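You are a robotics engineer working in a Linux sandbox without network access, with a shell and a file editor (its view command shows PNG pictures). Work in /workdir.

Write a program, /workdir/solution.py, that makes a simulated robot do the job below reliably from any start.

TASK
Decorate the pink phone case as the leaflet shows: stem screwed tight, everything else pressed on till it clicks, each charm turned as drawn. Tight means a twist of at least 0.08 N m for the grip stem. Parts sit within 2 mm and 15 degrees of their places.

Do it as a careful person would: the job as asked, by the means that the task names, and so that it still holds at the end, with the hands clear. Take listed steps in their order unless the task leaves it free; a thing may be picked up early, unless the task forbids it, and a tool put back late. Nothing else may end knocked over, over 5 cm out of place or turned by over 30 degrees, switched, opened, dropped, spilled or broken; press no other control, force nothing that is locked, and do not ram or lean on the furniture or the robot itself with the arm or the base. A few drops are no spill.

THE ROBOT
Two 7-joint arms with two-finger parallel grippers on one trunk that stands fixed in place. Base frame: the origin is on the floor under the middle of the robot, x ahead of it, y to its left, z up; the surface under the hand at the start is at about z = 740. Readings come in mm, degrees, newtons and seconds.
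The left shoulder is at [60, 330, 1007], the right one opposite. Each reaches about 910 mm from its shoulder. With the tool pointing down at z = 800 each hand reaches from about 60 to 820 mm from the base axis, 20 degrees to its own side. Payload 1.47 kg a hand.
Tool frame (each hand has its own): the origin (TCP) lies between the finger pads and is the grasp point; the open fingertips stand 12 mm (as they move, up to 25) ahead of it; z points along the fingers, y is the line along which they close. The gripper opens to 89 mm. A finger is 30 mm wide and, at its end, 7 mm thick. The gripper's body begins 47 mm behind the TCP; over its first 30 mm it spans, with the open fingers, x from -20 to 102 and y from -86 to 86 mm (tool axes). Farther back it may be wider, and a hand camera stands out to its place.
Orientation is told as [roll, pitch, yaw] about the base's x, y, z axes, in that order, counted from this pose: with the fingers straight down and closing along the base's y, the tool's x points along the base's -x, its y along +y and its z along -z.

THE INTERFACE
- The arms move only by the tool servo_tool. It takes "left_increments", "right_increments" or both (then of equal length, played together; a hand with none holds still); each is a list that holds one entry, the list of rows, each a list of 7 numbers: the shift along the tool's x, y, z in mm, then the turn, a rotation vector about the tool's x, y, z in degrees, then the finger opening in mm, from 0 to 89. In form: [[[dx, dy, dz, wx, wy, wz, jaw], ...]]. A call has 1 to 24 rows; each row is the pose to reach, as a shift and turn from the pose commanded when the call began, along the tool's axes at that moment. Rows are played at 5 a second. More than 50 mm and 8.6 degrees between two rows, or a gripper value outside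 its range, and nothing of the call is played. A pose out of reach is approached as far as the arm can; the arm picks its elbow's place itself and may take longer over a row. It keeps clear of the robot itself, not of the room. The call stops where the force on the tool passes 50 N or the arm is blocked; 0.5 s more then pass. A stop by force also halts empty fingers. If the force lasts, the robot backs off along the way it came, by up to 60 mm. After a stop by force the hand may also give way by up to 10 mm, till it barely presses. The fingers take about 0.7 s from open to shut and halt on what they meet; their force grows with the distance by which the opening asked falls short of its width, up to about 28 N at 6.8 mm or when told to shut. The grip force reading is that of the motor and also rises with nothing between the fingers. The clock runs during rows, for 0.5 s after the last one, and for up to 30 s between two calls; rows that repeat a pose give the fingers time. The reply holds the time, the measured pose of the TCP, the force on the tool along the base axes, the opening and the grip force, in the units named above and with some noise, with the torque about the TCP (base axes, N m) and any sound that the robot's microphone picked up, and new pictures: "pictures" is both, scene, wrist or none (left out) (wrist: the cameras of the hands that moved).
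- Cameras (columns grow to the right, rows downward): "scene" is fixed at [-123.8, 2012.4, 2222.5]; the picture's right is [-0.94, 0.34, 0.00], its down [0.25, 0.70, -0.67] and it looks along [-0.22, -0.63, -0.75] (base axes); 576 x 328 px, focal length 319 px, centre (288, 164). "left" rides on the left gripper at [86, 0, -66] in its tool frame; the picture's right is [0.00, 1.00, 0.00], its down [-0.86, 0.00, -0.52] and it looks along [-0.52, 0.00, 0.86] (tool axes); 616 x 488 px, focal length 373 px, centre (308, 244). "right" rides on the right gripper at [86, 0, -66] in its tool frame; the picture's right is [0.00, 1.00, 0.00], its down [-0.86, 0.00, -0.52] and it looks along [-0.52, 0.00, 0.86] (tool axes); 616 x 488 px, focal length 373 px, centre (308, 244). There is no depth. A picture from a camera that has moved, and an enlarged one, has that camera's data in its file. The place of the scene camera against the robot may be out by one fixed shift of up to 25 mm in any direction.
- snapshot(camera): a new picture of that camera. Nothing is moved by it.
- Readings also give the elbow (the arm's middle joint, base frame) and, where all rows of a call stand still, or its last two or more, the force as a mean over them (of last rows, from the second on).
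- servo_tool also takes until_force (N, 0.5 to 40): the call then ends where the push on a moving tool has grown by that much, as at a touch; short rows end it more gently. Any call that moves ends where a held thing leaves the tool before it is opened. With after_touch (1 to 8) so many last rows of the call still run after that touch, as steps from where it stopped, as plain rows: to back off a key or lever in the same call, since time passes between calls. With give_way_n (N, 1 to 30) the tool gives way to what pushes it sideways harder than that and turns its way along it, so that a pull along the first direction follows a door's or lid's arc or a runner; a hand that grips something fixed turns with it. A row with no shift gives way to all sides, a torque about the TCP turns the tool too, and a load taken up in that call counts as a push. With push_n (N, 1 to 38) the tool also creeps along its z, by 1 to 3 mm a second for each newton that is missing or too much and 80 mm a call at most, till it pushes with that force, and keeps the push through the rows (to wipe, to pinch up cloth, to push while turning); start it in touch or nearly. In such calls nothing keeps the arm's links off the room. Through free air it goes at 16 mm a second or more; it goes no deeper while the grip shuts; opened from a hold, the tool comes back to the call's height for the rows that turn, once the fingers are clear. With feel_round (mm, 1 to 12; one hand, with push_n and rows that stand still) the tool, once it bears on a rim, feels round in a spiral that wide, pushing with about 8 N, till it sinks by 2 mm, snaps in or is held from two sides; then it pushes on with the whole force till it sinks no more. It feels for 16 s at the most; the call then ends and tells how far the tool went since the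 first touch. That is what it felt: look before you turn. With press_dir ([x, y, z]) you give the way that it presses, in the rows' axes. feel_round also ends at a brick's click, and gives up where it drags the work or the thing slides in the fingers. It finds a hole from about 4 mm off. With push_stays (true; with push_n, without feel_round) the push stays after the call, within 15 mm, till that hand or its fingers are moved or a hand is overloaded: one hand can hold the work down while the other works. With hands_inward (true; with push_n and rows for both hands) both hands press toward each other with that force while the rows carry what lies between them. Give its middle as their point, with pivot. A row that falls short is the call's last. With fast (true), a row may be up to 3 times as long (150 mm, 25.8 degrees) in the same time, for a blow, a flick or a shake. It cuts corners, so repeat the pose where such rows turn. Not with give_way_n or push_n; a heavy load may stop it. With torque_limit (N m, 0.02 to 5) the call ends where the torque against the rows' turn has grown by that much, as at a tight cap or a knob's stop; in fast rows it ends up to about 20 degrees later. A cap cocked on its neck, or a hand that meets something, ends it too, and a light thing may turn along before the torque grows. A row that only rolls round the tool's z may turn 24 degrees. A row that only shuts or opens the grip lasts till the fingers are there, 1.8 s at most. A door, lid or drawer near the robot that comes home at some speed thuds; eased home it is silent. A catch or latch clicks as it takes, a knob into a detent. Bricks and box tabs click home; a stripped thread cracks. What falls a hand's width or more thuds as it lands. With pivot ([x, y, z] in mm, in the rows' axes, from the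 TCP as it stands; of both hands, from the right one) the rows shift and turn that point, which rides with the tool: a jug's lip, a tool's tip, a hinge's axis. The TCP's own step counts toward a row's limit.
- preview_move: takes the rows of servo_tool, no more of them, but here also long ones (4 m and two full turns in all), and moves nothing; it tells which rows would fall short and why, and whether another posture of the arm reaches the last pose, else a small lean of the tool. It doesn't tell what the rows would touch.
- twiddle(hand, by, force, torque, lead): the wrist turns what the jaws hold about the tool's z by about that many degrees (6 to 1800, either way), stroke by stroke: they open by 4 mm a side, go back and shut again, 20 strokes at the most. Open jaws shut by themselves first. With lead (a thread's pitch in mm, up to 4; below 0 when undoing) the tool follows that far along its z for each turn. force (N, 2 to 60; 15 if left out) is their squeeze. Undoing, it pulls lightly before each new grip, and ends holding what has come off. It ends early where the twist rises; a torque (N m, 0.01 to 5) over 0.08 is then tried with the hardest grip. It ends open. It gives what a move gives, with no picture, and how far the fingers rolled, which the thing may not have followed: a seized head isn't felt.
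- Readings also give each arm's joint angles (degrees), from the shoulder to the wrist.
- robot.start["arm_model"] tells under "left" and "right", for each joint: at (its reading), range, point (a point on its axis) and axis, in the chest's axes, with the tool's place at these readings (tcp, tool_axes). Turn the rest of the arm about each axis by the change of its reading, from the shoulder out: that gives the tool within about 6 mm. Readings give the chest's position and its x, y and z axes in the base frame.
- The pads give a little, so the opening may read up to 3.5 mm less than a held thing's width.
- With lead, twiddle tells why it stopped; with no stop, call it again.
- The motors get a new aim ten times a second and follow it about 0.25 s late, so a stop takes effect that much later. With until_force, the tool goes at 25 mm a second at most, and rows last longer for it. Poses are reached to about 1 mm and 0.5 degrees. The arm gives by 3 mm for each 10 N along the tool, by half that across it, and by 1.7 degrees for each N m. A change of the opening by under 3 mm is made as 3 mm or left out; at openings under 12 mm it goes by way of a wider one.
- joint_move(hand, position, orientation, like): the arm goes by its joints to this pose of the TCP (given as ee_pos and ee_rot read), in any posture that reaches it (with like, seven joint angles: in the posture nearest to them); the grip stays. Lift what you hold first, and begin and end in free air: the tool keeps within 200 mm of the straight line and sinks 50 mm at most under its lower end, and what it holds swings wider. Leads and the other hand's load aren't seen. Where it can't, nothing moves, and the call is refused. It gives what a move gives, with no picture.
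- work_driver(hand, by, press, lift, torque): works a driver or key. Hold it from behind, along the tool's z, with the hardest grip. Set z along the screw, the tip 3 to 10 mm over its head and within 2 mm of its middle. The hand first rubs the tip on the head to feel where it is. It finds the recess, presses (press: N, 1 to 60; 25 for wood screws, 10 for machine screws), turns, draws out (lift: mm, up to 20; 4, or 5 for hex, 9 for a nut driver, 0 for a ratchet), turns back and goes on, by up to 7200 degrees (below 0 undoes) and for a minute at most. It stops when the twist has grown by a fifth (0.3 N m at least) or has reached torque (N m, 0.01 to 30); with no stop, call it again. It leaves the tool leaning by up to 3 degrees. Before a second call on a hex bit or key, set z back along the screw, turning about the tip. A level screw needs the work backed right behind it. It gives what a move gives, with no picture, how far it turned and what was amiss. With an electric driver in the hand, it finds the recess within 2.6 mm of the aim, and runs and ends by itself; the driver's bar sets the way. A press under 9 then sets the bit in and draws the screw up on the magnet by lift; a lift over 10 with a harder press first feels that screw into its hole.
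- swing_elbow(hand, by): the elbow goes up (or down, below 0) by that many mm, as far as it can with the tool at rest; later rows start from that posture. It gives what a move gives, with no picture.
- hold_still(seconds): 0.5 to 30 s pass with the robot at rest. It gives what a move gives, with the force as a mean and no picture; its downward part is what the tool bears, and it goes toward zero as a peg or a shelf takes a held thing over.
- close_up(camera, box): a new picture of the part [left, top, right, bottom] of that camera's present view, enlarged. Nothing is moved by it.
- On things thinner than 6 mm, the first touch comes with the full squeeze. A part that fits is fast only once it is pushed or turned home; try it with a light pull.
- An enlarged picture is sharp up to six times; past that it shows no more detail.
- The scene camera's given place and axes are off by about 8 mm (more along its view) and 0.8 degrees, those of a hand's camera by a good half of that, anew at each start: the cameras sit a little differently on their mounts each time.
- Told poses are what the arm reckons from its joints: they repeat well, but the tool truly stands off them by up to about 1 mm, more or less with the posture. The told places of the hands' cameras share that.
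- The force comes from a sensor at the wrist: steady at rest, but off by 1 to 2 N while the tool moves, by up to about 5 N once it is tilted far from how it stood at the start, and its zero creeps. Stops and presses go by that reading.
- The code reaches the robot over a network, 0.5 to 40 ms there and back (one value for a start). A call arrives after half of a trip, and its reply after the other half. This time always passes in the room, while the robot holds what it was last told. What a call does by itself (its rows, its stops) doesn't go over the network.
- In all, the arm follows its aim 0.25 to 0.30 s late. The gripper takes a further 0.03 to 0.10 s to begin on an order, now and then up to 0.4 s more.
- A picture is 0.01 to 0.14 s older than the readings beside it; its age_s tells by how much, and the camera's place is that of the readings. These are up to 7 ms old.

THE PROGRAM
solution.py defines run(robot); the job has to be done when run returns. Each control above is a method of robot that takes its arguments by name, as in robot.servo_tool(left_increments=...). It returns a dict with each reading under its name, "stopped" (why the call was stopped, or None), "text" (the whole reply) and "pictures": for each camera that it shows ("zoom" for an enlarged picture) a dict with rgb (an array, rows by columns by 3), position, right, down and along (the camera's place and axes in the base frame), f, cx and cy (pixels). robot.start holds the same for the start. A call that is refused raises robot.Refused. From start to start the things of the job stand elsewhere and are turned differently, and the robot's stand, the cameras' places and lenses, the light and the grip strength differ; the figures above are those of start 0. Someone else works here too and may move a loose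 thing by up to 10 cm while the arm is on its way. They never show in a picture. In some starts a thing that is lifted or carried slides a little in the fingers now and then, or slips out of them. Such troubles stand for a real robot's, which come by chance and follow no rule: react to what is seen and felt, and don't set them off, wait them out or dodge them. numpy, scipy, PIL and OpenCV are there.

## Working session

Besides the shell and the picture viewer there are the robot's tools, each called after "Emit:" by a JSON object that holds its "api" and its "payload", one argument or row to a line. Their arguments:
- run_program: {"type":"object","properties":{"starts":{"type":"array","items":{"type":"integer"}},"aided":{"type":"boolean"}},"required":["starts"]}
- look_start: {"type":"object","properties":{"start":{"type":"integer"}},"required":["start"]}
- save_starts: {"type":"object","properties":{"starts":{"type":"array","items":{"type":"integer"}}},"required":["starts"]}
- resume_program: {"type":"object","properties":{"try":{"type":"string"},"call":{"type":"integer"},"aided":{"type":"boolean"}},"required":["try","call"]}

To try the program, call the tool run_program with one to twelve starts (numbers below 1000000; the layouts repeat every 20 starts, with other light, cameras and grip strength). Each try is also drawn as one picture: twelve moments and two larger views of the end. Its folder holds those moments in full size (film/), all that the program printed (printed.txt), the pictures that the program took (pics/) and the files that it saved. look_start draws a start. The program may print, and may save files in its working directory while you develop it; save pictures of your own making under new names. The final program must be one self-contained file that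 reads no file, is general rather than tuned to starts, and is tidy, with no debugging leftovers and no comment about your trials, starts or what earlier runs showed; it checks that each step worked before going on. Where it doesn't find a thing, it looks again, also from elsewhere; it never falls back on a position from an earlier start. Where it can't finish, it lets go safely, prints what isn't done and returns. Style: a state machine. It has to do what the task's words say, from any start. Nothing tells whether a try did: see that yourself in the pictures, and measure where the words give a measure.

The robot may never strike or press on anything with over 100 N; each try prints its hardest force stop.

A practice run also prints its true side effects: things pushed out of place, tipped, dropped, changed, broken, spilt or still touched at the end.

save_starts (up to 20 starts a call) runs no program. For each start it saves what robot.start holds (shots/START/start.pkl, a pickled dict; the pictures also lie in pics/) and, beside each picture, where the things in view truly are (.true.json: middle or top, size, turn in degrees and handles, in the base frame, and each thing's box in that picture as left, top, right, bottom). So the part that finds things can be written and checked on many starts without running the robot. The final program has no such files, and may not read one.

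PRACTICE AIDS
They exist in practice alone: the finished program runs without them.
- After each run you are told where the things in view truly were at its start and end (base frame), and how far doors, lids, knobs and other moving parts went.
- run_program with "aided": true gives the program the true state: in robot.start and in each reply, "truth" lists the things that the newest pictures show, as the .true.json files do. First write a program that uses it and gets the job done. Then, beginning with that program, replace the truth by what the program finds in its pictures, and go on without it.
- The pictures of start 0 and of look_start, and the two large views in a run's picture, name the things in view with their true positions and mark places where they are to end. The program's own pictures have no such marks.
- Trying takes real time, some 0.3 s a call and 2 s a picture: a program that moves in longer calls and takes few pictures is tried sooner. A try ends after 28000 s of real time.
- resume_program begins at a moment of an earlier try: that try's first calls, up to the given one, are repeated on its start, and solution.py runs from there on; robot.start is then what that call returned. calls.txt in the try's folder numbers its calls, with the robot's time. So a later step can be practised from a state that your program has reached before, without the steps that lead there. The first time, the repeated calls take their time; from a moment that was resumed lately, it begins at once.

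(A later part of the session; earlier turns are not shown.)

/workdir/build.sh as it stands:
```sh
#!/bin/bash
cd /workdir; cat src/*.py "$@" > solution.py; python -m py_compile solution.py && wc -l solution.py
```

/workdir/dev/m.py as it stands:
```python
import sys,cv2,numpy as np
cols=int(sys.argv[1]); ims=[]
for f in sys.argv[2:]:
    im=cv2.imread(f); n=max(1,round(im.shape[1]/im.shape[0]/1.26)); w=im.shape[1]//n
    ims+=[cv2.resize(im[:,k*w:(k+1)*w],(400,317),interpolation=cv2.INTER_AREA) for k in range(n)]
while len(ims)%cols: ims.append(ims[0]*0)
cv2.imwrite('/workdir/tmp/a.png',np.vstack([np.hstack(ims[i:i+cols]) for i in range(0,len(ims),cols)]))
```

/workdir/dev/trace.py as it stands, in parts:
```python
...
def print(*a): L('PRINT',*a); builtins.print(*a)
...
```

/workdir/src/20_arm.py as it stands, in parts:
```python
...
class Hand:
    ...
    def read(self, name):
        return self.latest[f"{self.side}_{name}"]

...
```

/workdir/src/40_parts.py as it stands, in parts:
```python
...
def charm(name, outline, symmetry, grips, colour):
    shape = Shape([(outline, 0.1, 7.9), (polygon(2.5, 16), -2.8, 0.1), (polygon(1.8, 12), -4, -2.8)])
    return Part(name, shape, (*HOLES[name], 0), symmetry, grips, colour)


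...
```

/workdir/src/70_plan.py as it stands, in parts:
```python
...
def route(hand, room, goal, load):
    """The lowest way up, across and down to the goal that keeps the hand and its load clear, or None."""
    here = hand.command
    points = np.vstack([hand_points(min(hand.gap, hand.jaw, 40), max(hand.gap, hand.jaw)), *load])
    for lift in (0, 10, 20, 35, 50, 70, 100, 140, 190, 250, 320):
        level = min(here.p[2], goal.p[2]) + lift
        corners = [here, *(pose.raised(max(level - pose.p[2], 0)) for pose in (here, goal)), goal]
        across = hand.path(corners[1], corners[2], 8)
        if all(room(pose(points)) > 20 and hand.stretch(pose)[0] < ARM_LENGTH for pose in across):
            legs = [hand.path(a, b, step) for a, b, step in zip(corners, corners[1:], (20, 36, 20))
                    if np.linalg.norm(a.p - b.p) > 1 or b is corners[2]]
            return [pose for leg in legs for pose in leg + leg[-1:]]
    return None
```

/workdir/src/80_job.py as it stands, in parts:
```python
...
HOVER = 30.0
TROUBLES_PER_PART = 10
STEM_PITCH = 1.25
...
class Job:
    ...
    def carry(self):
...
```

Emit:
{"api": "run_program", "payload": {
  "starts": [0,5,6,7,8,10,12,16],
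  "aided": true
}}

```text
start 0: the program ran to its end; ended at 571 s after 382 calls; force stops 0; side effects: none; picture: runs/023_start0/film.png
truly, at the start (base frame, mm): star charm middle [499.0, 120.0, 754.0], turned -70.0 degrees; round charm middle [548.0, 120.0, 754.0], turned -90.0 degrees; triangle charm middle [525.0, -231.0, 754.0], turned -115.0 degrees; square charm middle [448.0, 120.0, 754.0], turned -60.0 degrees; heart charm middle [460.0, -225.0, 758.0], turned -121.0 degrees; diamond charm middle [548.0, -180.0, 754.0], turned -120.0 degrees; hexagon charm middle [553.0, 157.0, 758.0], turned -30.0 degrees; camera guard middle [676.0, 164.0, 744.0], turned -61.0 degrees; grip stem middle [448.0, -180.0, 759.0], turned -90.0 degrees; grip disc middle [419.0, -109.0, 745.0], turned -169.0 degrees; oval charm middle [473.0, 170.0, 754.0], turned -65.0 degrees; charm case middle [488.0, -30.0, 762.0], turned -90.0 degrees; pentagon charm middle [499.0, -180.0, 754.0], turned -65.0 degrees; small purple plug middle [507.0, 441.0, 744.0], turned -90.0 degrees; purple lead middle [388.0, 465.0, 742.0]
truly, at the end (base frame, mm): star charm middle [555.0, -51.0, 771.0], turned -91.0 degrees; round charm middle [522.0, -51.0, 771.0], turned -108.0 degrees; triangle charm middle [457.0, -5.0, 771.0], turned -90.0 degrees; square charm middle [455.0, -55.0, 771.0], turned -90.0 degrees; heart charm middle [436.0, -30.0, 771.0], turned -90.0 degrees; diamond charm middle [419.0, -5.0, 771.0], turned -91.0 degrees; hexagon charm middle [419.0, -55.0, 771.0], turned -30.0 degrees; camera guard middle [535.0, -11.0, 770.0], turned -90.0 degrees; grip stem middle [484.0, -30.0, 776.0], turned 110.0 degrees; grip disc middle [484.0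, -30.0, 787.0], turned -168.0 degrees; purple lead middle [388.0, 465.0, 742.0]; oval charm middle [473.0, 170.0, 754.0], turned -65.0 degrees; pentagon charm middle [499.0, -180.0, 754.0], turned -65.0 degrees; pocket power bank middle [623.0, 495.0, 771.0], turned -90.0 degrees; pocket power bank middle [623.0, 550.0, 771.0], turned -90.0 degrees; pocket power bank middle [623.0, 605.0, 771.0], turned -90.0 degrees
The case is decorated.

start 5: the program ran to its end; ended at 566 s after 365 calls; force stops 0; side effects: none; picture: runs/023_start5/film.png
truly, at the start (base frame, mm): star charm middle [499.0, 220.0, 754.0], turned -70.0 degrees; round charm middle [537.0, 221.0, 758.0], turned 44.0 degrees; triangle charm middle [525.0, -131.0, 754.0], turned -115.0 degrees; square charm middle [457.0, 237.0, 758.0], turned 69.0 degrees; heart charm middle [470.0, -119.0, 758.0], turned -76.0 degrees; diamond charm middle [548.0, -80.0, 754.0], turned -120.0 degrees; hexagon charm middle [532.0, 259.0, 758.0], turned 5.0 degrees; camera guard middle [629.0, 263.0, 744.0], turned 121.0 degrees; grip stem middle [448.0, -80.0, 759.0], turned -90.0 degrees; grip disc middle [462.0, -13.0, 745.0], turned 1.0 degrees; oval charm middle [473.0, 270.0, 754.0], turned -65.0 degrees; charm case middle [488.0, 70.0, 762.0], turned -90.0 degrees; pentagon charm middle [499.0, -80.0, 754.0], turned -65.0 degrees; leaflet middle [760.0, -3.0, 873.0], turned -91.0 degrees
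truly, at the end (base frame, mm): star charm middle [555.0, 50.0, 771.0], turned -17.0 degrees; round charm middle [522.0, 49.0, 771.0], turned 33.0 degrees; triangle charm middle [458.0, 95.0, 771.0], turned -90.0 degrees; square charm middle [455.0, 45.0, 771.0], turned 90.0 degrees; heart charm middle [437.0, 70.0, 771.0], turned -90.0 degrees; diamond charm middle [419.0, 95.0, 771.0], turned -90.0 degrees; hexagon charm middle [419.0, 45.0, 771.0], turned -30.0 degrees; camera guard middle [535.0, 89.0, 770.0], turned 91.0 degrees; grip stem middle [484.0, 70.0, 776.0], turned 109.0 degrees; grip disc middle [484.0, 70.0, 787.0], turned 12.0 degrees; oval charm middle [473.0, 270.0, 754.0], turned -65.0 degrees; purple lead middle [388.0, 565.0, 742.0]; pocket power bank middle [623.0, 595.0, 771.0], turned -90.0 degrees; charm case middle [488.0, 70.0, 762.0], turned -90.0 degrees
The case is decorated.

start 6: the program ran to its end; ended at 560 s after 376 calls; force stops 0; side effects: none; picture: runs/023_start6/film.png
truly, at the start (base frame, mm): star charm middle [599.0, 170.0, 754.0], turned -70.0 degrees; round charm middle [648.0, 170.0, 754.0], turned -90.0 degrees; triangle charm middle [659.0, -172.0, 758.0], turned 107.0 degrees; square charm middle [563.0, 172.0, 758.0], turned 175.0 degrees; heart charm middle [573.0, -180.0, 754.0], turned -50.0 degrees; diamond charm middle [648.0, -130.0, 754.0], turned -120.0 degrees; hexagon charm middle [623.0, 220.0, 754.0], turned -75.0 degrees; camera guard middle [394.0, -12.0, 744.0], turned -10.0 degrees; grip stem middle [548.0, -130.0, 759.0], turned -90.0 degrees; grip disc middle [632.0, -61.0, 745.0], turned -88.0 degrees; oval charm middle [573.0, 220.0, 754.0], turned -65.0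 degrees; charm case middle [588.0, 20.0, 762.0], turned -90.0 degrees; pentagon charm middle [599.0, -130.0, 754.0], turned -65.0 degrees
truly, at the end (base frame, mm): star charm middle [654.0, -1.0, 771.0], turned -92.0 degrees; round charm middle [621.0, -1.0, 771.0], turned -105.0 degrees; triangle charm middle [553.0, 47.0, 771.0], turned 30.0 degrees; square charm middle [554.0, -5.0, 771.0], turned -180.0 degrees; heart charm middle [536.0, 20.0, 771.0], turned -90.0 degrees; hexagon charm middle [518.0, -5.0, 771.0], turned -90.0 degrees; camera guard middle [634.0, 39.0, 770.0], turned 90.0 degrees; grip stem middle [583.0, 20.0, 776.0], turned 105.0 degrees; grip disc middle [583.0, 20.0, 787.0], turned -80.0 degrees; purple lead middle [488.0, 515.0, 742.0]; large purple plug middle [608.0, 539.0, 744.0], turned -90.0 degrees
The case is decorated.

start 7: the program ran to its end; ended at 608 s after 417 calls; force stops 0; side effects: none; picture: runs/023_start7/film.png
truly, at the start (base frame, mm): star charm middle [505.0, 232.0, 758.0], turned 107.0 degrees; round charm middle [548.0, 220.0, 754.0], turned -90.0 degrees; triangle charm middle [509.0, -125.0, 758.0], turned 12.0 degrees; square charm middle [448.0, 220.0, 754.0], turned -60.0 degrees; heart charm middle [473.0, -130.0, 754.0], turned -50.0 degrees; diamond charm middle [548.0, -80.0, 754.0], turned -120.0 degrees; hexagon charm middle [523.0, 270.0, 754.0], turned -75.0 degrees; camera guard middle [338.0, 57.0, 744.0], turned -76.0 degrees; grip stem middle [448.0, -80.0, 759.0], turned -90.0 degrees; grip disc middle [341.0, -66.0, 745.0], turned -142.0 degrees; oval charm middle [473.0, 270.0, 754.0], turned -65.0 degrees; pentagon charm middle [499.0, -80.0,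 754.0], turned -65.0 degrees; charm case middle [488.0, 70.0, 762.0], turned -90.0 degrees; leaflet middle [720.0, 151.0, 873.0], turned -95.0 degrees
truly, at the end (base frame, mm): hexagon charm middle [479.0, 230.0, 758.0], turned -178.0 degrees; camera guard middle [534.0, 89.0, 770.0], turned -90.0 degrees; oval charm middle [473.0, 270.0, 754.0], turned -65.0 degrees; purple lead middle [388.0, 565.0, 742.0]; small purple plug middle [507.0, 541.0, 744.0], turned -90.0 degrees; large purple plug middle [508.0, 589.0, 744.0], turned -90.0 degrees; pocket power bank middle [623.0, 595.0, 771.0], turned -90.0 degrees; charm case middle [487.0, 70.0, 762.0], turned -89.0 degrees
hexagon: stopped in row 6 (left hand): the held thing left the tool; the commanded pose is now the measured one
hexagon: there is no way to take it
hexagon: there is no way to take it
hexagon: there is no way to take it
hexagon: there is no way to take it
hexagon: there is no way to take it
hexagon: there is no way to take it
hexagon: there is no way to take it
hexagon: there is no way to take it
hexagon: there is no way to take it
hexagon: there is no way to take it
Not done: hexagon, diamond, disc

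start 8: the program ran to its end; ended at 579 s after 398 calls; force stops 0; side effects: none; picture: runs/023_start8/film.png
truly, at the start (base frame, mm): star charm middle [492.0, 178.0, 758.0], turned 19.0 degrees; round charm middle [557.0, 208.0, 758.0], turned 164.0 degrees; triangle charm middle [550.0, -172.0, 758.0], turned -30.0 degrees; square charm middle [448.0, 170.0, 754.0], turned -60.0 degrees; heart charm middle [473.0, -180.0, 754.0], turned -50.0 degrees; diamond charm middle [548.0, -130.0, 754.0], turned -120.0 degrees; hexagon charm middle [523.0, 220.0, 754.0], turned -75.0 degrees; camera guard middle [612.0, 120.0, 744.0], turned 138.0 degrees; grip stem middle [451.0, -117.0, 763.0], turned 0.0 degrees; grip disc middle [636.0, -135.0, 745.0], turned -26.0 degrees; pentagon charm middle [499.0, -130.0, 754.0], turned -65.0 degrees; charm case middle [488.0, 20.0, 762.0], turned -90.0 degrees; oval charm middle [473.0, 220.0, 754.0], turned -65.0 degrees; leaflet middle [795.0, -3.0, 873.0], turned -86.0 degrees
truly, at the end (base frame, mm): star charm middle [554.0, 0.0, 771.0], turned -18.0 degrees; round charm middle [521.0, -1.0, 771.0], turned 142.0 degrees; triangle charm middle [453.0, 47.0, 771.0], turned 30.0 degrees; square charm middle [454.0, -6.0, 771.0], turned -91.0 degrees; heart charm middle [436.0, 19.0, 771.0], turned -90.0 degrees; hexagon charm middle [418.0, -6.0, 771.0], turned -90.0 degrees; camera guard middle [534.0, 39.0, 770.0], turned -90.0 degrees; grip stem middle [483.0, 20.0, 776.0], turned -170.0 degrees; grip disc middle [483.0, 20.0, 787.0], turned -4.0 degrees; pentagon charm middle [499.0, -130.0, 754.0], turned -65.0 degrees
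The case is decorated.

start 10: the program ran to its end; ended at 415 s after 258 calls; force stops 0; side effects: none; picture: runs/023_start10/film.png
truly, at the start (base frame, mm): star charm middle [538.0, 159.0, 758.0], turned -159.0 degrees; round charm middle [598.0, 170.0, 754.0], turned -90.0 degrees; triangle charm middle [575.0, -181.0, 754.0], turned -115.0 degrees; square charm middle [498.0, 170.0, 754.0], turned -60.0 degrees; heart charm middle [523.0, -180.0, 754.0], turned -50.0 degrees; diamond charm middle [598.0, -130.0, 754.0], turned -120.0 degrees; hexagon charm middle [573.0, 220.0, 754.0], turned -75.0 degrees; camera guard middle [411.0, 117.0, 744.0], turned -108.0 degrees; grip stem middle [498.0, -130.0, 759.0], turned -90.0 degrees; grip disc middle [360.0, 25.0, 745.0], turned 60.0 degrees; oval charm middle [523.0, 220.0, 754.0], turned -65.0 degrees; charm case middle [538.0, 20.0, 762.0], turned -90.0 degrees; pentagon charm middle [549.0, -130.0, 754.0], turned -65.0 degrees; small purple plug middle [557.0, 491.0, 744.0], turned -90.0 degrees; purple lead middle [438.0, 515.0, 742.0]; large purple plug middle [558.0, 539.0, 744.0], turned -90.0 degrees
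truly, at the end (base frame, mm): star charm middle [538.0, 159.0, 758.0], turned -159.0 degrees; round charm middle [609.0, 134.0, 746.0], turned 16.0 degrees; triangle charm middle [575.0, -181.0, 754.0], turned -115.0 degrees; square charm middle [498.0, 170.0, 754.0], turned -60.0 degrees; heart charm middle [523.0, -180.0, 754.0], turned -50.0 degrees; hexagon charm middle [573.0, 220.0, 754.0], turned -75.0 degrees; camera guard middle [585.0, 39.0, 770.0], turned -90.0 degrees; grip stem middle [534.0, 20.0, 776.0], turned 104.0 degrees; grip disc middle [360.0, 25.0, 745.0], turned 60.0 degrees; purple lead middle [438.0, 515.0, 742.0]; small purple plug middle [557.0, 491.0, 744.0], turned -90.0 degrees; oval charm middle [523.0, 220.0, 754.0], turned -65.0 degrees; large purple plug middle [558.0, 539.0, 744.0], turned -90.0 degrees; pocket power bank middle [673.0, 545.0, 771.0], turned -90.0 degrees
round: stopped in row 6 (left hand): the held thing left the tool; the commanded pose is now the measured one
round: there is no way to take it
round: there is no way to take it
round: there is no way to take it
round: there is no way to take it
round: there is no way to take it
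round: there is no way to take it
round: there is no way to take it
round: there is no way to take it
round: there is no way to take it
round: there is no way to take it
Not done: round, star, heart, square, triangle, hexagon, diamond, disc

start 12: the program ran to its end; ended at 492 s after 319 calls; force stops 0; side effects: none; picture: runs/023_start12/film.png
truly, at the start (base frame, mm): star charm middle [549.0, 120.0, 754.0], turned -70.0 degrees; round charm middle [598.0, 120.0, 754.0], turned -90.0 degrees; triangle charm middle [575.0, -231.0, 754.0], turned -115.0 degrees; square charm middle [498.0, 120.0, 754.0], turned -60.0 degrees; heart charm middle [529.0, -241.0, 758.0], turned -96.0 degrees; diamond charm middle [598.0, -180.0, 754.0], turned -120.0 degrees; hexagon charm middle [573.0, 170.0, 754.0], turned -75.0 degrees; camera guard middle [648.0, 64.0, 744.0], turned 137.0 degrees; grip stem middle [498.0, -180.0, 759.0], turned -90.0 degrees; grip disc middle [408.0, 91.0, 745.0], turned -177.0 degrees; pentagon charm middle [549.0, -180.0, 754.0], turned -65.0 degrees; charm case middle [538.0, -30.0, 762.0], turned -90.0 degrees; oval charm middle [523.0, 170.0, 754.0], turned -65.0 degrees
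truly, at the end (base frame, mm): star charm middle [604.0, -50.0, 771.0], turned -91.0 degrees; round charm middle [571.0, -50.0, 771.0], turned -107.0 degrees; triangle charm middle [575.0, -231.0, 754.0], turned -115.0 degrees; heart charm middle [514.0, -123.0, 746.0], turned 98.0 degrees; diamond charm middle [598.0, -180.0, 754.0], turned -120.0 degrees; camera guard middle [584.0, -10.0, 770.0], turned -90.0 degrees; grip stem middle [533.0, -29.0, 776.0], turned 104.0 degrees; grip disc middle [408.0, 91.0, 745.0], turned -177.0 degrees; purple lead middle [438.0, 465.0, 742.0]; pocket power bank middle [673.0, 495.0, 771.0], turned -90.0 degrees; pocket power bank middle [673.0, 550.0, 771.0], turned -90.0 degrees
heart: stopped in row 8 (right hand): the held thing left the tool; the commanded pose is now the measured one
heart: there is no way to take it
heart: there is no way to take it
heart: there is no way to take it
heart: there is no way to take it
heart: there is no way to take it
heart: there is no way to take it
heart: there is no way to take it
heart: there is no way to take it
heart: there is no way to take it
heart: there is no way to take it
Not done: heart, square, triangle, hexagon, diamond, disc

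start 16: the program ran to its end; ended at 1078 s after 761 calls; force stops 0; side effects: none; picture: runs/023_start16/film.png
truly, at the start (base frame, mm): star charm middle [599.0, 170.0, 754.0], turned -70.0 degrees; round charm middle [648.0, 170.0, 754.0], turned -90.0 degrees; triangle charm middle [625.0, -181.0, 754.0], turned -115.0 degrees; square charm middle [658.0, 233.0, 758.0], turned 164.0 degrees; heart charm middle [550.0, -190.0, 758.0], turned -117.0 degrees; diamond charm middle [648.0, -130.0, 754.0], turned -120.0 degrees; hexagon charm middle [623.0, 220.0, 754.0], turned -75.0 degrees; camera guard middle [442.0, 114.0, 744.0], turned 165.0 degrees; grip stem middle [548.0, -130.0, 759.0], turned -90.0 degrees; grip disc middle [536.0, -59.0, 745.0], turned 94.0 degrees; pentagon charm middle [599.0, -130.0, 754.0], turned -65.0 degrees; charm case middle [588.0, 20.0, 762.0], turned -90.0 degrees; oval charm middle [573.0, 220.0, 754.0], turned -65.0 degrees
truly, at the end (base frame, mm): round charm middle [622.0, -1.0, 771.0], turned -105.0 degrees; triangle charm middle [557.0, 44.0, 771.0], turned -90.0 degrees; square charm middle [555.0, -6.0, 771.0], turned 90.0 degrees; heart charm middle [536.0, 19.0, 771.0], turned -90.0 degrees; diamond charm middle [518.0, 44.0, 771.0], turned -87.0 degrees; hexagon charm middle [519.0, -6.0, 771.0], turned -90.0 degrees; camera guard middle [634.0, 39.0, 770.0], turned 90.0 degrees; grip stem middle [583.0, 20.0, 776.0], turned 102.0 degrees; grip disc middle [583.0, 20.0, 787.0], turned 100.0 degrees; purple lead middle [488.0, 515.0, 742.0]
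diamond: it is not in its seat
diamond: the hand fell short of its goal
diamond: it is not in its seat
diamond: it is not in its seat
diamond: it is not in its seat
diamond: it is not in its seat
diamond: it is not in its seat
diamond: it is not in its seat
diamond: it is not in its seat
diamond: it would not click home
The case is decorated.
```

```bash
cd /workdir && rm -f .gitignore; mkdir -p bak && cp -r src bak/src_023 && python dev/sum.py 023 | cut -c1-220 | awk '!seen[substr($0,index($0," "))]++'
```

```text
##### 023_start0

47.1 stem: T2 r(0,0,0,1.5) =>z776 y110 T0
159.5 guard: T0 l(0,0,0,0.0) =>z770 y-90 T0
209.7 round: T0 l(0,0,0,1.5) =>z771 y-108 T0
250.9 star: T0 l(90,0,-10,1.5) =>z771 y-91 T0
296.4 heart: T2 r(90,0,0,1.5) =>z771 y-90 T0
345.8 square: T1 l(0,0,-7,1.5) =>z771 y-90 T0
390.5 triangle: T1 r(90,0,-7,1.5) =>z771 y-89 T0
434.9 hexagon: T0 l(90,0,0,1.5) =>z771 y-30 T0
478.4 diamond: T2 r(-35.5,0,0,1.5) =>z771 y-91 T0
524.3 disc: T0 r(0,0,-3,1.5) =>z787 y-168 T0 FINISH !!The case is decorated.
##### 023_start10
50.1 stem: T2 r(0,0,0,1.5) =>z776 y104 T0
218.3 round: T1 l(0,0,0,0.0) !!stopped in row 6 (left hand): the held thing left the tool; the commanded pose is now the measured one RECOVER
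238.2 round: T179 !!there is no way to take it RECOVER
396.4 round: T179 !!there is no way to take it RECOVER FINISH !!round, star, heart, square, triangle, hexagon, diamond, disc
##### 023_start12
45.8 stem: T2 r(0,0,0,1.5) =>z776 y105 T0
221.1 round: T0 l(0,0,0,0.8) =>z771 y-107 T0
265.1 star: T0 l(90,0,0,0.8) =>z771 y-91 T0
306.8 heart: T2 r(90,0,0,1.5) !!stopped in row 8 (right hand): the held thing left the tool; the commanded pose is now the measured one RECOVER
336.1 heart: T179 !!there is no way to take it RECOVER
474.2 heart: T179 !!there is no way to take it RECOVER FINISH !!heart, square, triangle, hexagon, diamond, disc
##### 023_start16
46.4 stem: T2 r(0,0,0,1.5) =>z776 y102 T0
149.8 guard: T0 l(0,0,0,0.0) =>z770 y90 T0
204.3 round: T0 l(0,0,0,1.5) =>z771 y-105 T0
334.2 square: T1 l(0,0,-7,1.5) =>z771 y90 T0
381.8 triangle: T1 r(90,0,-7,1.5) =>z771 y-90 T0
431.4 hexagon: T1 l(90,0,0,1.5) =>z771 y-90 T0
479.2 diamond: T0 r(-35.5,0,0,0.8) !!it is not in its seat RECOVER
531.2 diamond: T7 l(-35.5,0,3,0.0) !!the hand fell short of its goal RECOVER
567.5 diamond: T4 l(-35.5,0,0,1.5) !!it is not in its seat RECOVER
673.3 diamond: T3 l(-35.5,0,0,1.5) !!it is not in its seat RECOVER
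920.6 diamond: T4 l(-35.5,0,0,1.5) =>z771 y-88 T0 TAMP !!it would not click home RECOVER
986.0 diamond: T1 l(-35.5,0,0,1.5) **pop **pop =>z771 y-87 T0
1020.5 disc: T0 r(0,0,-3,0.8) =>z787 y100 T0 FINISH !!The case is decorated.
##### 023_start5
43.6 stem: T2 l(0,0,0,1.5) =>z776 y109 T0
174.7 guard: T0 l(0,0,3,0.0) =>z770 y91 T0
218.8 round: T0 l(0,0,0,1.5) =>z771 y33 T0
254.7 star: T0 l(90,0,0,0.8) =>z771 y-18 T0
338.6 square: T0 l(0,0,-7,1.5) =>z771 y90 T0
383.1 triangle: T1 r(270,0,-3,0.8) =>z771 y-90 T0
426.9 hexagon: T2 l(90,0,0,1.5) =>z771 y-30 T0
472.6 diamond: T0 r(-35.5,0,0,0.8) =>z771 y-91 T0
517.4 disc: T0 l(0,0,0,1.5) =>z787 y12 T0 FINISH !!The case is decorated.
##### 023_start6
201.9 round: T0 l(0,0,0,1.5) =>z771 y-106 T0
241.0 star: T0 l(90,0,-10,1.5) =>z771 y-92 T0
284.3 heart: T0 r(90,0,0,0.8) =>z771 y-90 T0
331.7 square: T1 l(0,0,-7,1.5) =>z771 y-180 T0
378.6 triangle: T1 r(270,0,-3,0.8) =>z771 y30 T0
471.1 diamond: T0 r(-35.5,0,0,1.5) =>z771 y-91 T0
518.3 disc: T0 r(0,0,0,1.5) =>z787 y-80 T0 FINISH !!The case is decorated.
##### 023_start7
219.0 round: T0 l(0,0,0,0.8) =>z771 y-98 T0
256.9 star: T0 l(270,0,0,1.5) =>z771 y55 T0
296.0 heart: T0 r(90,0,-10,1.5) =>z771 y-89 T0
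343.3 square: T0 l(0,0,-7,0.8) =>z771 y-89 T0
386.4 triangle: T1 r(90,0,-7,1.5) =>z771 y30 T0
427.2 hexagon: T0 l(90,0,0,1.5) !!stopped in row 6 (left hand): the held thing left the tool; the commanded pose is now the measured one RECOVER
454.6 hexagon: T179 !!there is no way to take it RECOVER
590.8 hexagon: T179 !!there is no way to take it RECOVER FINISH !!hexagon, diamond, disc
##### 023_start8
48.4 stem: T2 r(0,0,0,1.5) =>z776 y-169 T0
222.4 round: T0 l(0,0,-3,1.5) =>z771 y142 T0
267.1 star: T0 l(90,0,-10,1.5) =>z771 y-19 T0
308.2 heart: T1 r(90,0,0,1.5) =>z771 y-90 T0
354.0 square: T0 l(0,0,-7,0.8) =>z771 y-91 T0
530.3 disc: T0 r(0,0,0,1.5) =>z787 y-4 T0 FINISH !!The case is decorated.
```

```bash
cd /workdir && grep -n "== find diamond" runs/023_start16/trace.txt | head -2; awk '$1>=495 && $1<=570' runs/023_start16/trace.txt | cut -c1-230; ls runs/023_start16 | grep diamond_check
```

```text
447: 479.2 == find diamond
502: 531.2 == find diamond
 495.8    #341 r [ 648.3 -130.6  791.1] w276 E-38 F [ 0.1 -0.2 -0.1] gap 12.6
 498.6    #342 r [517.9  45.3 835.7] w285 E-55 F [ 0.2 -0.1  0. ] gap 12.6
 498.6 == gauge diamond
 498.6  case [588.01  20.52 768.66] moved [0.11 1.1  0.  ] yaw -89.91
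 498.6  fit measure_hold [518.2   44.67 807.3 ] tilt 3.5 yaw 87.4 score 9 out 0.82 amiss 0.18 err [ 0.3 -0.4 -1.7] T0
 498.6  held [-0.56 -0.34 28.4 ] moved [0.18 0.01 0.  ] turn [-0. -0. -0.]
 500.6    #345 r [517.7  51.2 807.8] w285 E-58 F [ 0.3 -0.2 -0.1] gap 12.6
 503.2    #346 r [517.8  51.5 799.7] w285 E-57 F [ 0.4 -0.1  0.5] gap 12.6 stopped in row 10 (right hand): UF
 503.2  > touch  [0.1 5.5 2.6] {'snap'}
 504.3    #347 r [517.6  51.7 810.1] w285 E-57 F [ 0.  -0.2 -0.2] gap 12.6
 505.2    #348 r [516.9  46.1 826.2] w286 E-56 F [0.2 0.2 0.1] gap 12.6
 505.2 == insert diamond
 505.2  case [588.16  21.18 768.66] moved [0.15 0.66 0.  ] yaw -89.91
 505.2  fit measure_hold [516.21  46.28 799.16] tilt 4.9 yaw 86.8 score 2 out 0.76 amiss 0.20 err [-0.6  0.2  0.1] T0
 505.2  held [ 0.76 -0.34 27.04] moved [ 1.32 -0.    0.  ] turn [1.88 4.61 3.53]
 507.0    #351 r [516.   46.7 802. ] w287 E-58 F [ 0.  -0.3  0.1] gap 12.6
 507.9    #352 r [516.1  46.8 802.1] w287 E-58 F [ 0.  -0.5  0.1] gap 12.6
 508.9    #353 r [517.   46.5 803.1] w287 E-57 F [ 0.2 -0.1  0. ] gap 12.6
 509.8    #354 r [517.   46.5 803. ] w287 E-57 F [ 0.3 -0.3 -0.1] gap 12.6
 511.4    #355 r [517.1  46.6 799.4] w287 E-57 F [ 0.3 -0.2  0.5] gap 12.6 stopped in row 6 (right hand): UF
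 511.4  > touch  [0.4 0.1 3.7] 
 513.4    #356 r [515.6  45.7 797.6] w287 E-57 F [-0.2 -0.4  1.8] gap 12.6 stopped in row 7 (right hand): UF
 513.4  > press 6 [-0.9 -0.6  1.9] 
 516.5    #357 r [515.8  45.2 797.4] w287 E-57 F [-1.  -0.7  2.7] gap 12.6 stopped in row 13 (right hand): UF
 516.5  > press 17 [-0.6 -1.   1.7] 
 520.9    #358 r [515.3  43.9 795.5] w287 E-57 F [-0.4 -1.3  2.3] gap 12.6 heard: snap stopped in row 19 (right hand): UF
 520.9  > press 25 [-0.6 -2.  -0.1] {'snap'}
 520.9 == release diamond
 522.2    #359 r [515.8  44.9 795.3] w287 E-57 F [-0.4 -0.2  0.3] gap 17.0
 523.7    #360 r [514.1  44.6 806.8] w287 E-56 F [ 0.  -0.2 -0.1] gap 17.0
 525.5    #361 r [513.7  44.6 834.6] w287 E-55 F [ 0.2  0.  -0.2] gap 17.0
 525.5 == check diamond
 527.5    #362 r [513.7  44.7 834.6] w287 E-55 F [ 0.3  0.  -0.1] gap 88.8
 527.5  case [588.16  21.18 768.66] moved [0. 0. 0.] yaw -89.91
 527.5  fit check [518.11  46.01 770.25] tilt 0.9 yaw 94.3 score -13 out 0.42 amiss 0.13 err [0.1 2.  1.2] T0
 527.5 PRINT diamond: it is not in its seat
 527.5 == recover diamond
 528.7    #365 r [513.7  44.7 834.7] w287 E-55 F [ 0.3 -0.1 -0.2] gap 88.8
 529.5    #366 r [513.7  44.7 834.7] w287 E-55 F [ 0.2 -0.1  0. ] gap 88.8
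 531.2    #367 r [513.6  44.9 884.6] w288 E-49 F [ 0.2 -0.1  0.1] gap 88.8
 531.2 == find diamond
 533.8    #368 r [ 713.2 -125.6  837.1] w293 E-31 F [ 0.1 -0.1  0. ] gap 88.8
 536.2    #370 r [ 594.8 -207.4 1031.8] w324 E-40 F [ 0.1 -0.3  0.1] gap 88.8
 538.1    #372 r [ 591.4  -46.6 1017.9] w320 E-46 F [ 0.  -0.3  0.1] gap 88.8
 542.0    #374 r [ 340.4 -400.3 1019.9] w260 E40 F [0.1 0.  0.2] gap 88.8
 545.1    #375 l [493.  127.6 834. ] w82 E19 F [-0.6  0.2 -0.4] gap 88.8
 546.9    #377 l [594.   68.6 834.2] w84 E32 F [-0.6  0.3 -0.1] gap 88.8
 546.9  fit inspect [518.81  43.86 769.58] tilt 7.0 yaw 93.5 score 51 out 0.81 amiss 0.05 err [ 0.6 -0.3  0.5] T0
 546.9 == decide diamond
 546.9  plan left (-35.5, 0, 3, 0.0) w 12.2 pick [453. 183.] put [462. 176.] cpu 0.1
 546.9 == pick diamond
 551.1    #379 l [510.6  41.4 828.2] w183 E1 F [-0.2  0.  -0.4] gap 20.7
 553.1    #381 l [512.5  44.  798.1] w183 E0 F [-0.3  0.1 -0.1] gap 20.7
 554.0    #382 l [512.5  43.9 798.3] w183 E0 F [-0.5  0.  -0.1] gap 20.7
 554.9    #383 l [512.5  43.9 798.3] w183 E0 F [-0.7 -0.2 -0.2] gap 20.7
 555.9    #384 l [512.5  43.9 798.3] w183 E0 F [-0.4  0.1  0. ] gap 20.7
 557.2    #385 l [513.4  43.5 798.2] w183 E0 F [ 0.9  0.3 -0.5] gap 12.6
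 557.2  fit pre [518.22  44.05 769.58] tilt 6.7 yaw -88.7 score 42 out 0.90 amiss 0.01 err [ 0.  -1.1  0.5] T0
 557.2  fit measure_hold [518.02  44.71 769.58] tilt 4.0 yaw -88.0 score 35 out 0.80 amiss 0.01 err [-0.1 -0.4  0.5] T0
 557.2  held [ 2.1  -0.12 28.94] moved [-0.52 -0.45  0.03] turn [-0. -0. -0.]
 557.2 == carry diamond
 558.6    #387 l [514.8  43.3 809.2] w183 E1 F [ 4.  -0.1 -2.8] gap 12.6
 560.0    #388 l [522.4  44.9 834.5] w177 E4 F [13.4 -6.5 -7.5] gap 12.6
 560.9    #389 l [522.4  45.2 834.6] w177 E3 F [13.  -6.1 -6.9] gap 12.6
 561.8    #390 l [522.4  45.3 834.6] w177 E4 F [12.6 -5.6 -6.9] gap 12.6
 562.7    #391 l [522.3  45.4 834.7] w177 E4 F [12.7 -5.5 -6.5] gap 12.6
 562.7 PRINT diamond: the hand fell short of its goal
 562.7 == recover diamond
 565.1    #392 l [522.5  45.4 834. ] w177 E4 F [-0.2  0.2 -0.3] gap 20.4
 565.8    #393 l [522.6  45.4 834. ] w177 E4 F [-0.6  0.4 -0.4] gap 20.4
 567.5    #394 l [522.6  45.7 884.5] w177 E3 F [-0.5  0.2 -0.3] gap 20.4
 567.5 == find diamond
 569.1    #395 l [525.4 120.3 853.6] w162 E1 F [-0.5  0.1 -0.4] gap 88.4
f364_diamond_check.jpg
f427_diamond_check.jpg
f464_diamond_check.jpg
f502_diamond_check.jpg
f538_diamond_check.jpg
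f574_diamond_check.jpg
f609_diamond_check.jpg
f645_diamond_check.jpg
f680_diamond_check.jpg
f724_diamond_check.jpg
```

```bash
cd /workdir && for s in 7 10 12; do echo == $s; grep -B7 -A6 "held thing left" runs/023_start$s/trace.txt | head -14| cut -c1-260; done; for s in 022_start3 018_start9 018_start1 018_start3 020_start1 020_start9 020_start3; do echo == $s;  grep -B2 -m1 "held thing left" runs/$s/trace.txt | cut -c1-200;  grep -A30 -m1 "held thing left" runs/$s/trace.txt | grep "fit inspect" | head -1; done
```

```text
== 7
 446.1    #292 l [523.4 270.1 779.4] w232 E-28 F [-0.2  0.7 -0.5] gap 23.6
 447.6    #293 l [523.4 270.1 779.3] w232 E-28 F [-0.4  0.5 -0.5] gap 16.0
 447.6  fit pre [523.4  270.17 751.65] tilt 0.1 yaw -135.4 score 42 out 0.92 amiss 0.01 err [ 0.4  0.2 -0.4] T0
 447.6  fit measure_hold [523.53 270.14 751.64] tilt 0.5 yaw -135.4 score 17 out 0.84 amiss 0.21 err [ 0.5  0.1 -0.4] T0
 447.6  held [ 0.11  0.11 27.66] moved [0.07 0.11 0.01] turn [-0. -0. -0.]
 447.6 == carry hexagon
 449.1    #295 l [523.8 270.  791.3] w232 E-27 F [-0.4  0.7 -0.6] gap 16.0
 450.8    #296 l [470.4 156.1 817.7] w241 E-11 F [-0.2  0.7 -0.4] gap 0.0 stopped in row 6 (left hand): the held thing left the tool; the commanded pose is now the measured one
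 450.8 PRINT hexagon: stopped in row 6 (left hand): the held thing left the tool; the commanded pose is now the measured one
 450.8 == recover hexagon
 452.1    #297 l [470.4 155.9 817.7] w241 E-11 F [-0.1  0.6 -0.6] gap 8.0
 452.9    #298 l [470.4 155.9 817.7] w241 E-11 F [-0.3  0.5 -0.6] gap 8.0
 454.6    #299 l [470.3 156.3 867.6] w241 E-5 F [-0.2  0.4 -0.5] gap 8.0
 454.6 == find hexagon
== 10
 229.3    #123 l [597.5 169.2 778.8] w295 E-48 F [ 0.1 -0.4 -0.1] gap 24.4
 230.7    #124 l [597.4 169.3 778.8] w295 E-48 F [ 0.  -0.3 -0.2] gap 16.8
 230.7  fit pre [597.35 169.47 750.06] tilt 0.1 yaw 8.0 score 49 out 0.96 amiss 0.01 err [-0.7 -0.5 -2. ] T0
 230.7  fit measure_hold [597.71 169.21 750.05] tilt 1.0 yaw 9.3 score 34 out 0.87 amiss 0.04 err [-0.3 -0.8 -2. ] T0
 230.7  held [-0.09  0.29 28.75] moved [-0.32  0.32  0.01] turn [0. 0. 0.]
 230.7 == carry round
 232.2    #126 l [596.8 169.  791. ] w295 E-47 F [ 0.1 -0.3 -0.2] gap 16.8
 234.2    #127 l [578.2  41.4 825.3] w294 E-39 F [-0.1  0.1  0. ] gap 0.0 stopped in row 6 (left hand): the held thing left the tool; the commanded pose is now the measured one
 234.2 PRINT round: stopped in row 6 (left hand): the held thing left the tool; the commanded pose is now the measured one
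 234.2 == recover round
 235.6    #128 l [578.5  41.4 825.3] w294 E-39 F [0. 0. 0.] gap 7.9
 236.4    #129 l [578.5  41.4 825.4] w294 E-39 F [-0.1 -0.1  0. ] gap 7.9
 238.2    #130 l [578.7  41.3 875.1] w294 E-35 F [ 0.1 -0.3 -0.1] gap 7.9
 238.2 == find round
== 12
 327.5    #195 r [ 528.6 -241.9  783.1] w253 E-39 F [-0.4  0.2  0. ] gap 24.8
 328.8    #196 r [ 528.6 -241.9  783.1] w253 E-39 F [-0.4  0.2 -0.1] gap 16.4
 328.8  fit pre [ 529.03 -241.4   755.4 ] tilt 0.4 yaw -95.4 score 57 out 0.96 amiss 0.01 err [-0.4 -0.4 -0.6] T1
 328.8  fit measure_hold [ 529.26 -241.58  755.41] tilt 0.8 yaw -97.0 score 44 out 0.87 amiss 0.03 err [-0.2 -0.5 -0.6] T1
 328.8  held [ 0.44  0.72 27.69] moved [-0.16  0.25 -0.  ] turn [ 0.  0. -0.]
 328.8 == carry heart
 330.3    #198 r [ 528.9 -241.1  795.1] w252 E-37 F [-0.4  0.1 -0.3] gap 16.4
 332.2    #199 r [494.7 -74.1 827.8] w238 E-45 F [-0.5 -0.1 -0.3] gap 0.0 stopped in row 8 (right hand): the held thing left the tool; the commanded pose is now the measured one
 332.2 PRINT heart: stopped in row 8 (right hand): the held thing left the tool; the commanded pose is now the measured one
 332.2 == recover heart
 333.6    #200 r [494.6 -74.1 827.7] w238 E-45 F [-0.4  0.  -0.2] gap 8.0
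 334.3    #201 r [494.6 -74.1 827.7] w238 E-45 F [-0.5  0.1 -0.1] gap 8.0
 336.1    #202 r [494.5 -73.7 877.6] w238 E-35 F [-0.4  0.1  0. ] gap 8.0
 336.1 == find heart
== 022_start3
 543.8 == carry hexagon
 545.3    #346 l [472.9 320.4 792. ] w106 E5 F [ 0.3 -0.4 -0.3] gap 16.0
 547.2    #347 l [433.1 235.  813.9] w91 E-0 F [ 0.1 -0.4 -0.1] gap 0.0 stopped in row 6 (left hand): the held thing left the tool; the commanded pose is now the measured one
 555.0  fit inspect [455.79 281.45 755.69] tilt 0.8 yaw 32.1 score 79 out 0.97 amiss 0.02 err [-0.2  0.5 -0.4] T0
== 018_start9
== 018_start1
== 018_start3
== 020_start1
== 020_start9
== 020_start3
```

```bash
cd /workdir
python - <<'E'
import pickle,numpy as np
np.set_printoptions(suppress=True,precision=2)
d=pickle.load(open('shots/0/start.pkl','rb'))
for s in ('left','right'):
    m=d['arm_model'][s]
    for k,v in m.items(): print(s,k,np.array(v).tolist())
E
python dev/m.py 3 runs/023_start16/f344_diamond_measure_hold.jpg runs/023_start16/f350_diamond_measure_hold.jpg runs/023_start16/f364_diamond_check.jpg runs/023_start16/f427_diamond_check.jpg runs/023_start16/f464_diamond_check.jpg runs/023_start16/f724_diamond_check.jpg; ls runs/023_start16/pics | sed -n '100,125p'
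```

```text
left at [39.85, -10.07, -12.83, 122.41, -2.39, 67.44, -151.79]
left range [[-175.0, 175.0], [-116.0, 118.0], [-175.0, 175.0], [-3.0, 181.0], [-175.0, 175.0], [-95.0, 178.0], [-175.0, 175.0]]
left point [[60.0, 330.0, 0.0], [60.0, 330.0, 0.0], [20.7, 362.8, 288.5], [66.8, 339.5, 297.4], [373.5, 179.2, 237.5], [373.5, 179.2, 237.5], [440.5, 143.4, 140.4]]
left axis [[0.0, 0.0, -1.0], [0.6408, 0.7677, 0.0], [0.1342, -0.112, -0.9846], [0.4569, 0.8887, -0.0388], [-0.8143, 0.4354, 0.3839], [0.4714, 0.8819, -0.0004], [0.0004, 0.0002, 1.0]]
left slides [False, False, False, False, False, False, False]
left tcp [440.4, 143.3, -9.4]
left tool_axes [[-1.0, -0.0015, 0.0004], [-0.0015, 1.0, -0.0002], [-0.0004, -0.0002, -1.0]]
right at [78.99, -33.46, -45.01, 119.38, -23.09, 86.07, -139.16]
right range [[-175.0, 175.0], [-116.0, 118.0], [-175.0, 175.0], [-3.0, 181.0], [-175.0, 175.0], [-95.0, 178.0], [-175.0, 175.0]]
right point [[60.0, -330.0, 0.0], [60.0, -330.0, 0.0], [29.2, -488.6, 244.4], [71.5, -465.3, 264.9], [353.6, -261.5, 312.2], [353.6, -261.5, 312.2], [411.1, -211.9, 215.1]]
right axis [[0.0, 0.0, 1.0], [-0.9816, 0.1909, 0.0], [-0.1053, -0.5412, 0.8343], [-0.5814, 0.7141, 0.3899], [0.7547, 0.6524, -0.0697], [-0.6541, 0.7564, -0.0014], [0.0001, -0.0017, -1.0]]
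right slides [False, False, False, False, False, False, False]
right tcp [411.1, -212.2, 65.3]
right tool_axes [[-1.0, -0.0001, -0.0001], [-0.0001, 1.0, -0.0017], [0.0001, -0.0017, -1.0]]
177_zoom.png
179_zoom.json
179_zoom.png
181_zoom.json
181_zoom.png
184_zoom.json
184_zoom.png
188_left.json
188_left.png
189_zoom.json
189_zoom.png
194_left.json
194_left.png
195_zoom.json
195_zoom.png
206_left.json
206_left.png
207_zoom.json
207_zoom.png
211_zoom.json
211_zoom.png
214_zoom.json
214_zoom.png
216_zoom.json
216_zoom.png
222_zoom.json
```

View /workdir/tmp/a.png

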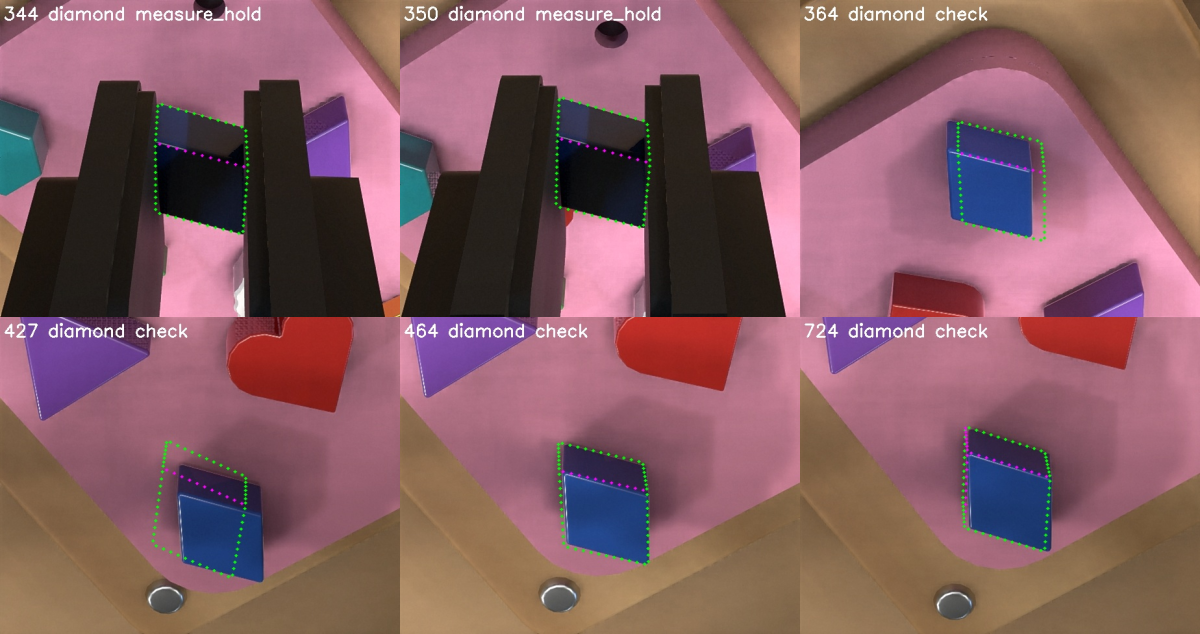

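```bash
cd /workdir && python - <<'E'
p='src/70_plan.py'; s=open(p).read()
s=s.replace("zip(corners, corners[1:], (20, 36, 20))","zip(corners, corners[1:], (12, 12, 12) if load else (20, 36, 20))")
open(p,'w').write(s)
p='src/80_job.py'; s=open(p).read()
s=s.replace("TROUBLES_PER_PART = 10","TROUBLES_PER_PART = 2")
open(p,'w').write(s)
E
./build.sh dev/trace.py
```

```text
1446 solution.py
```

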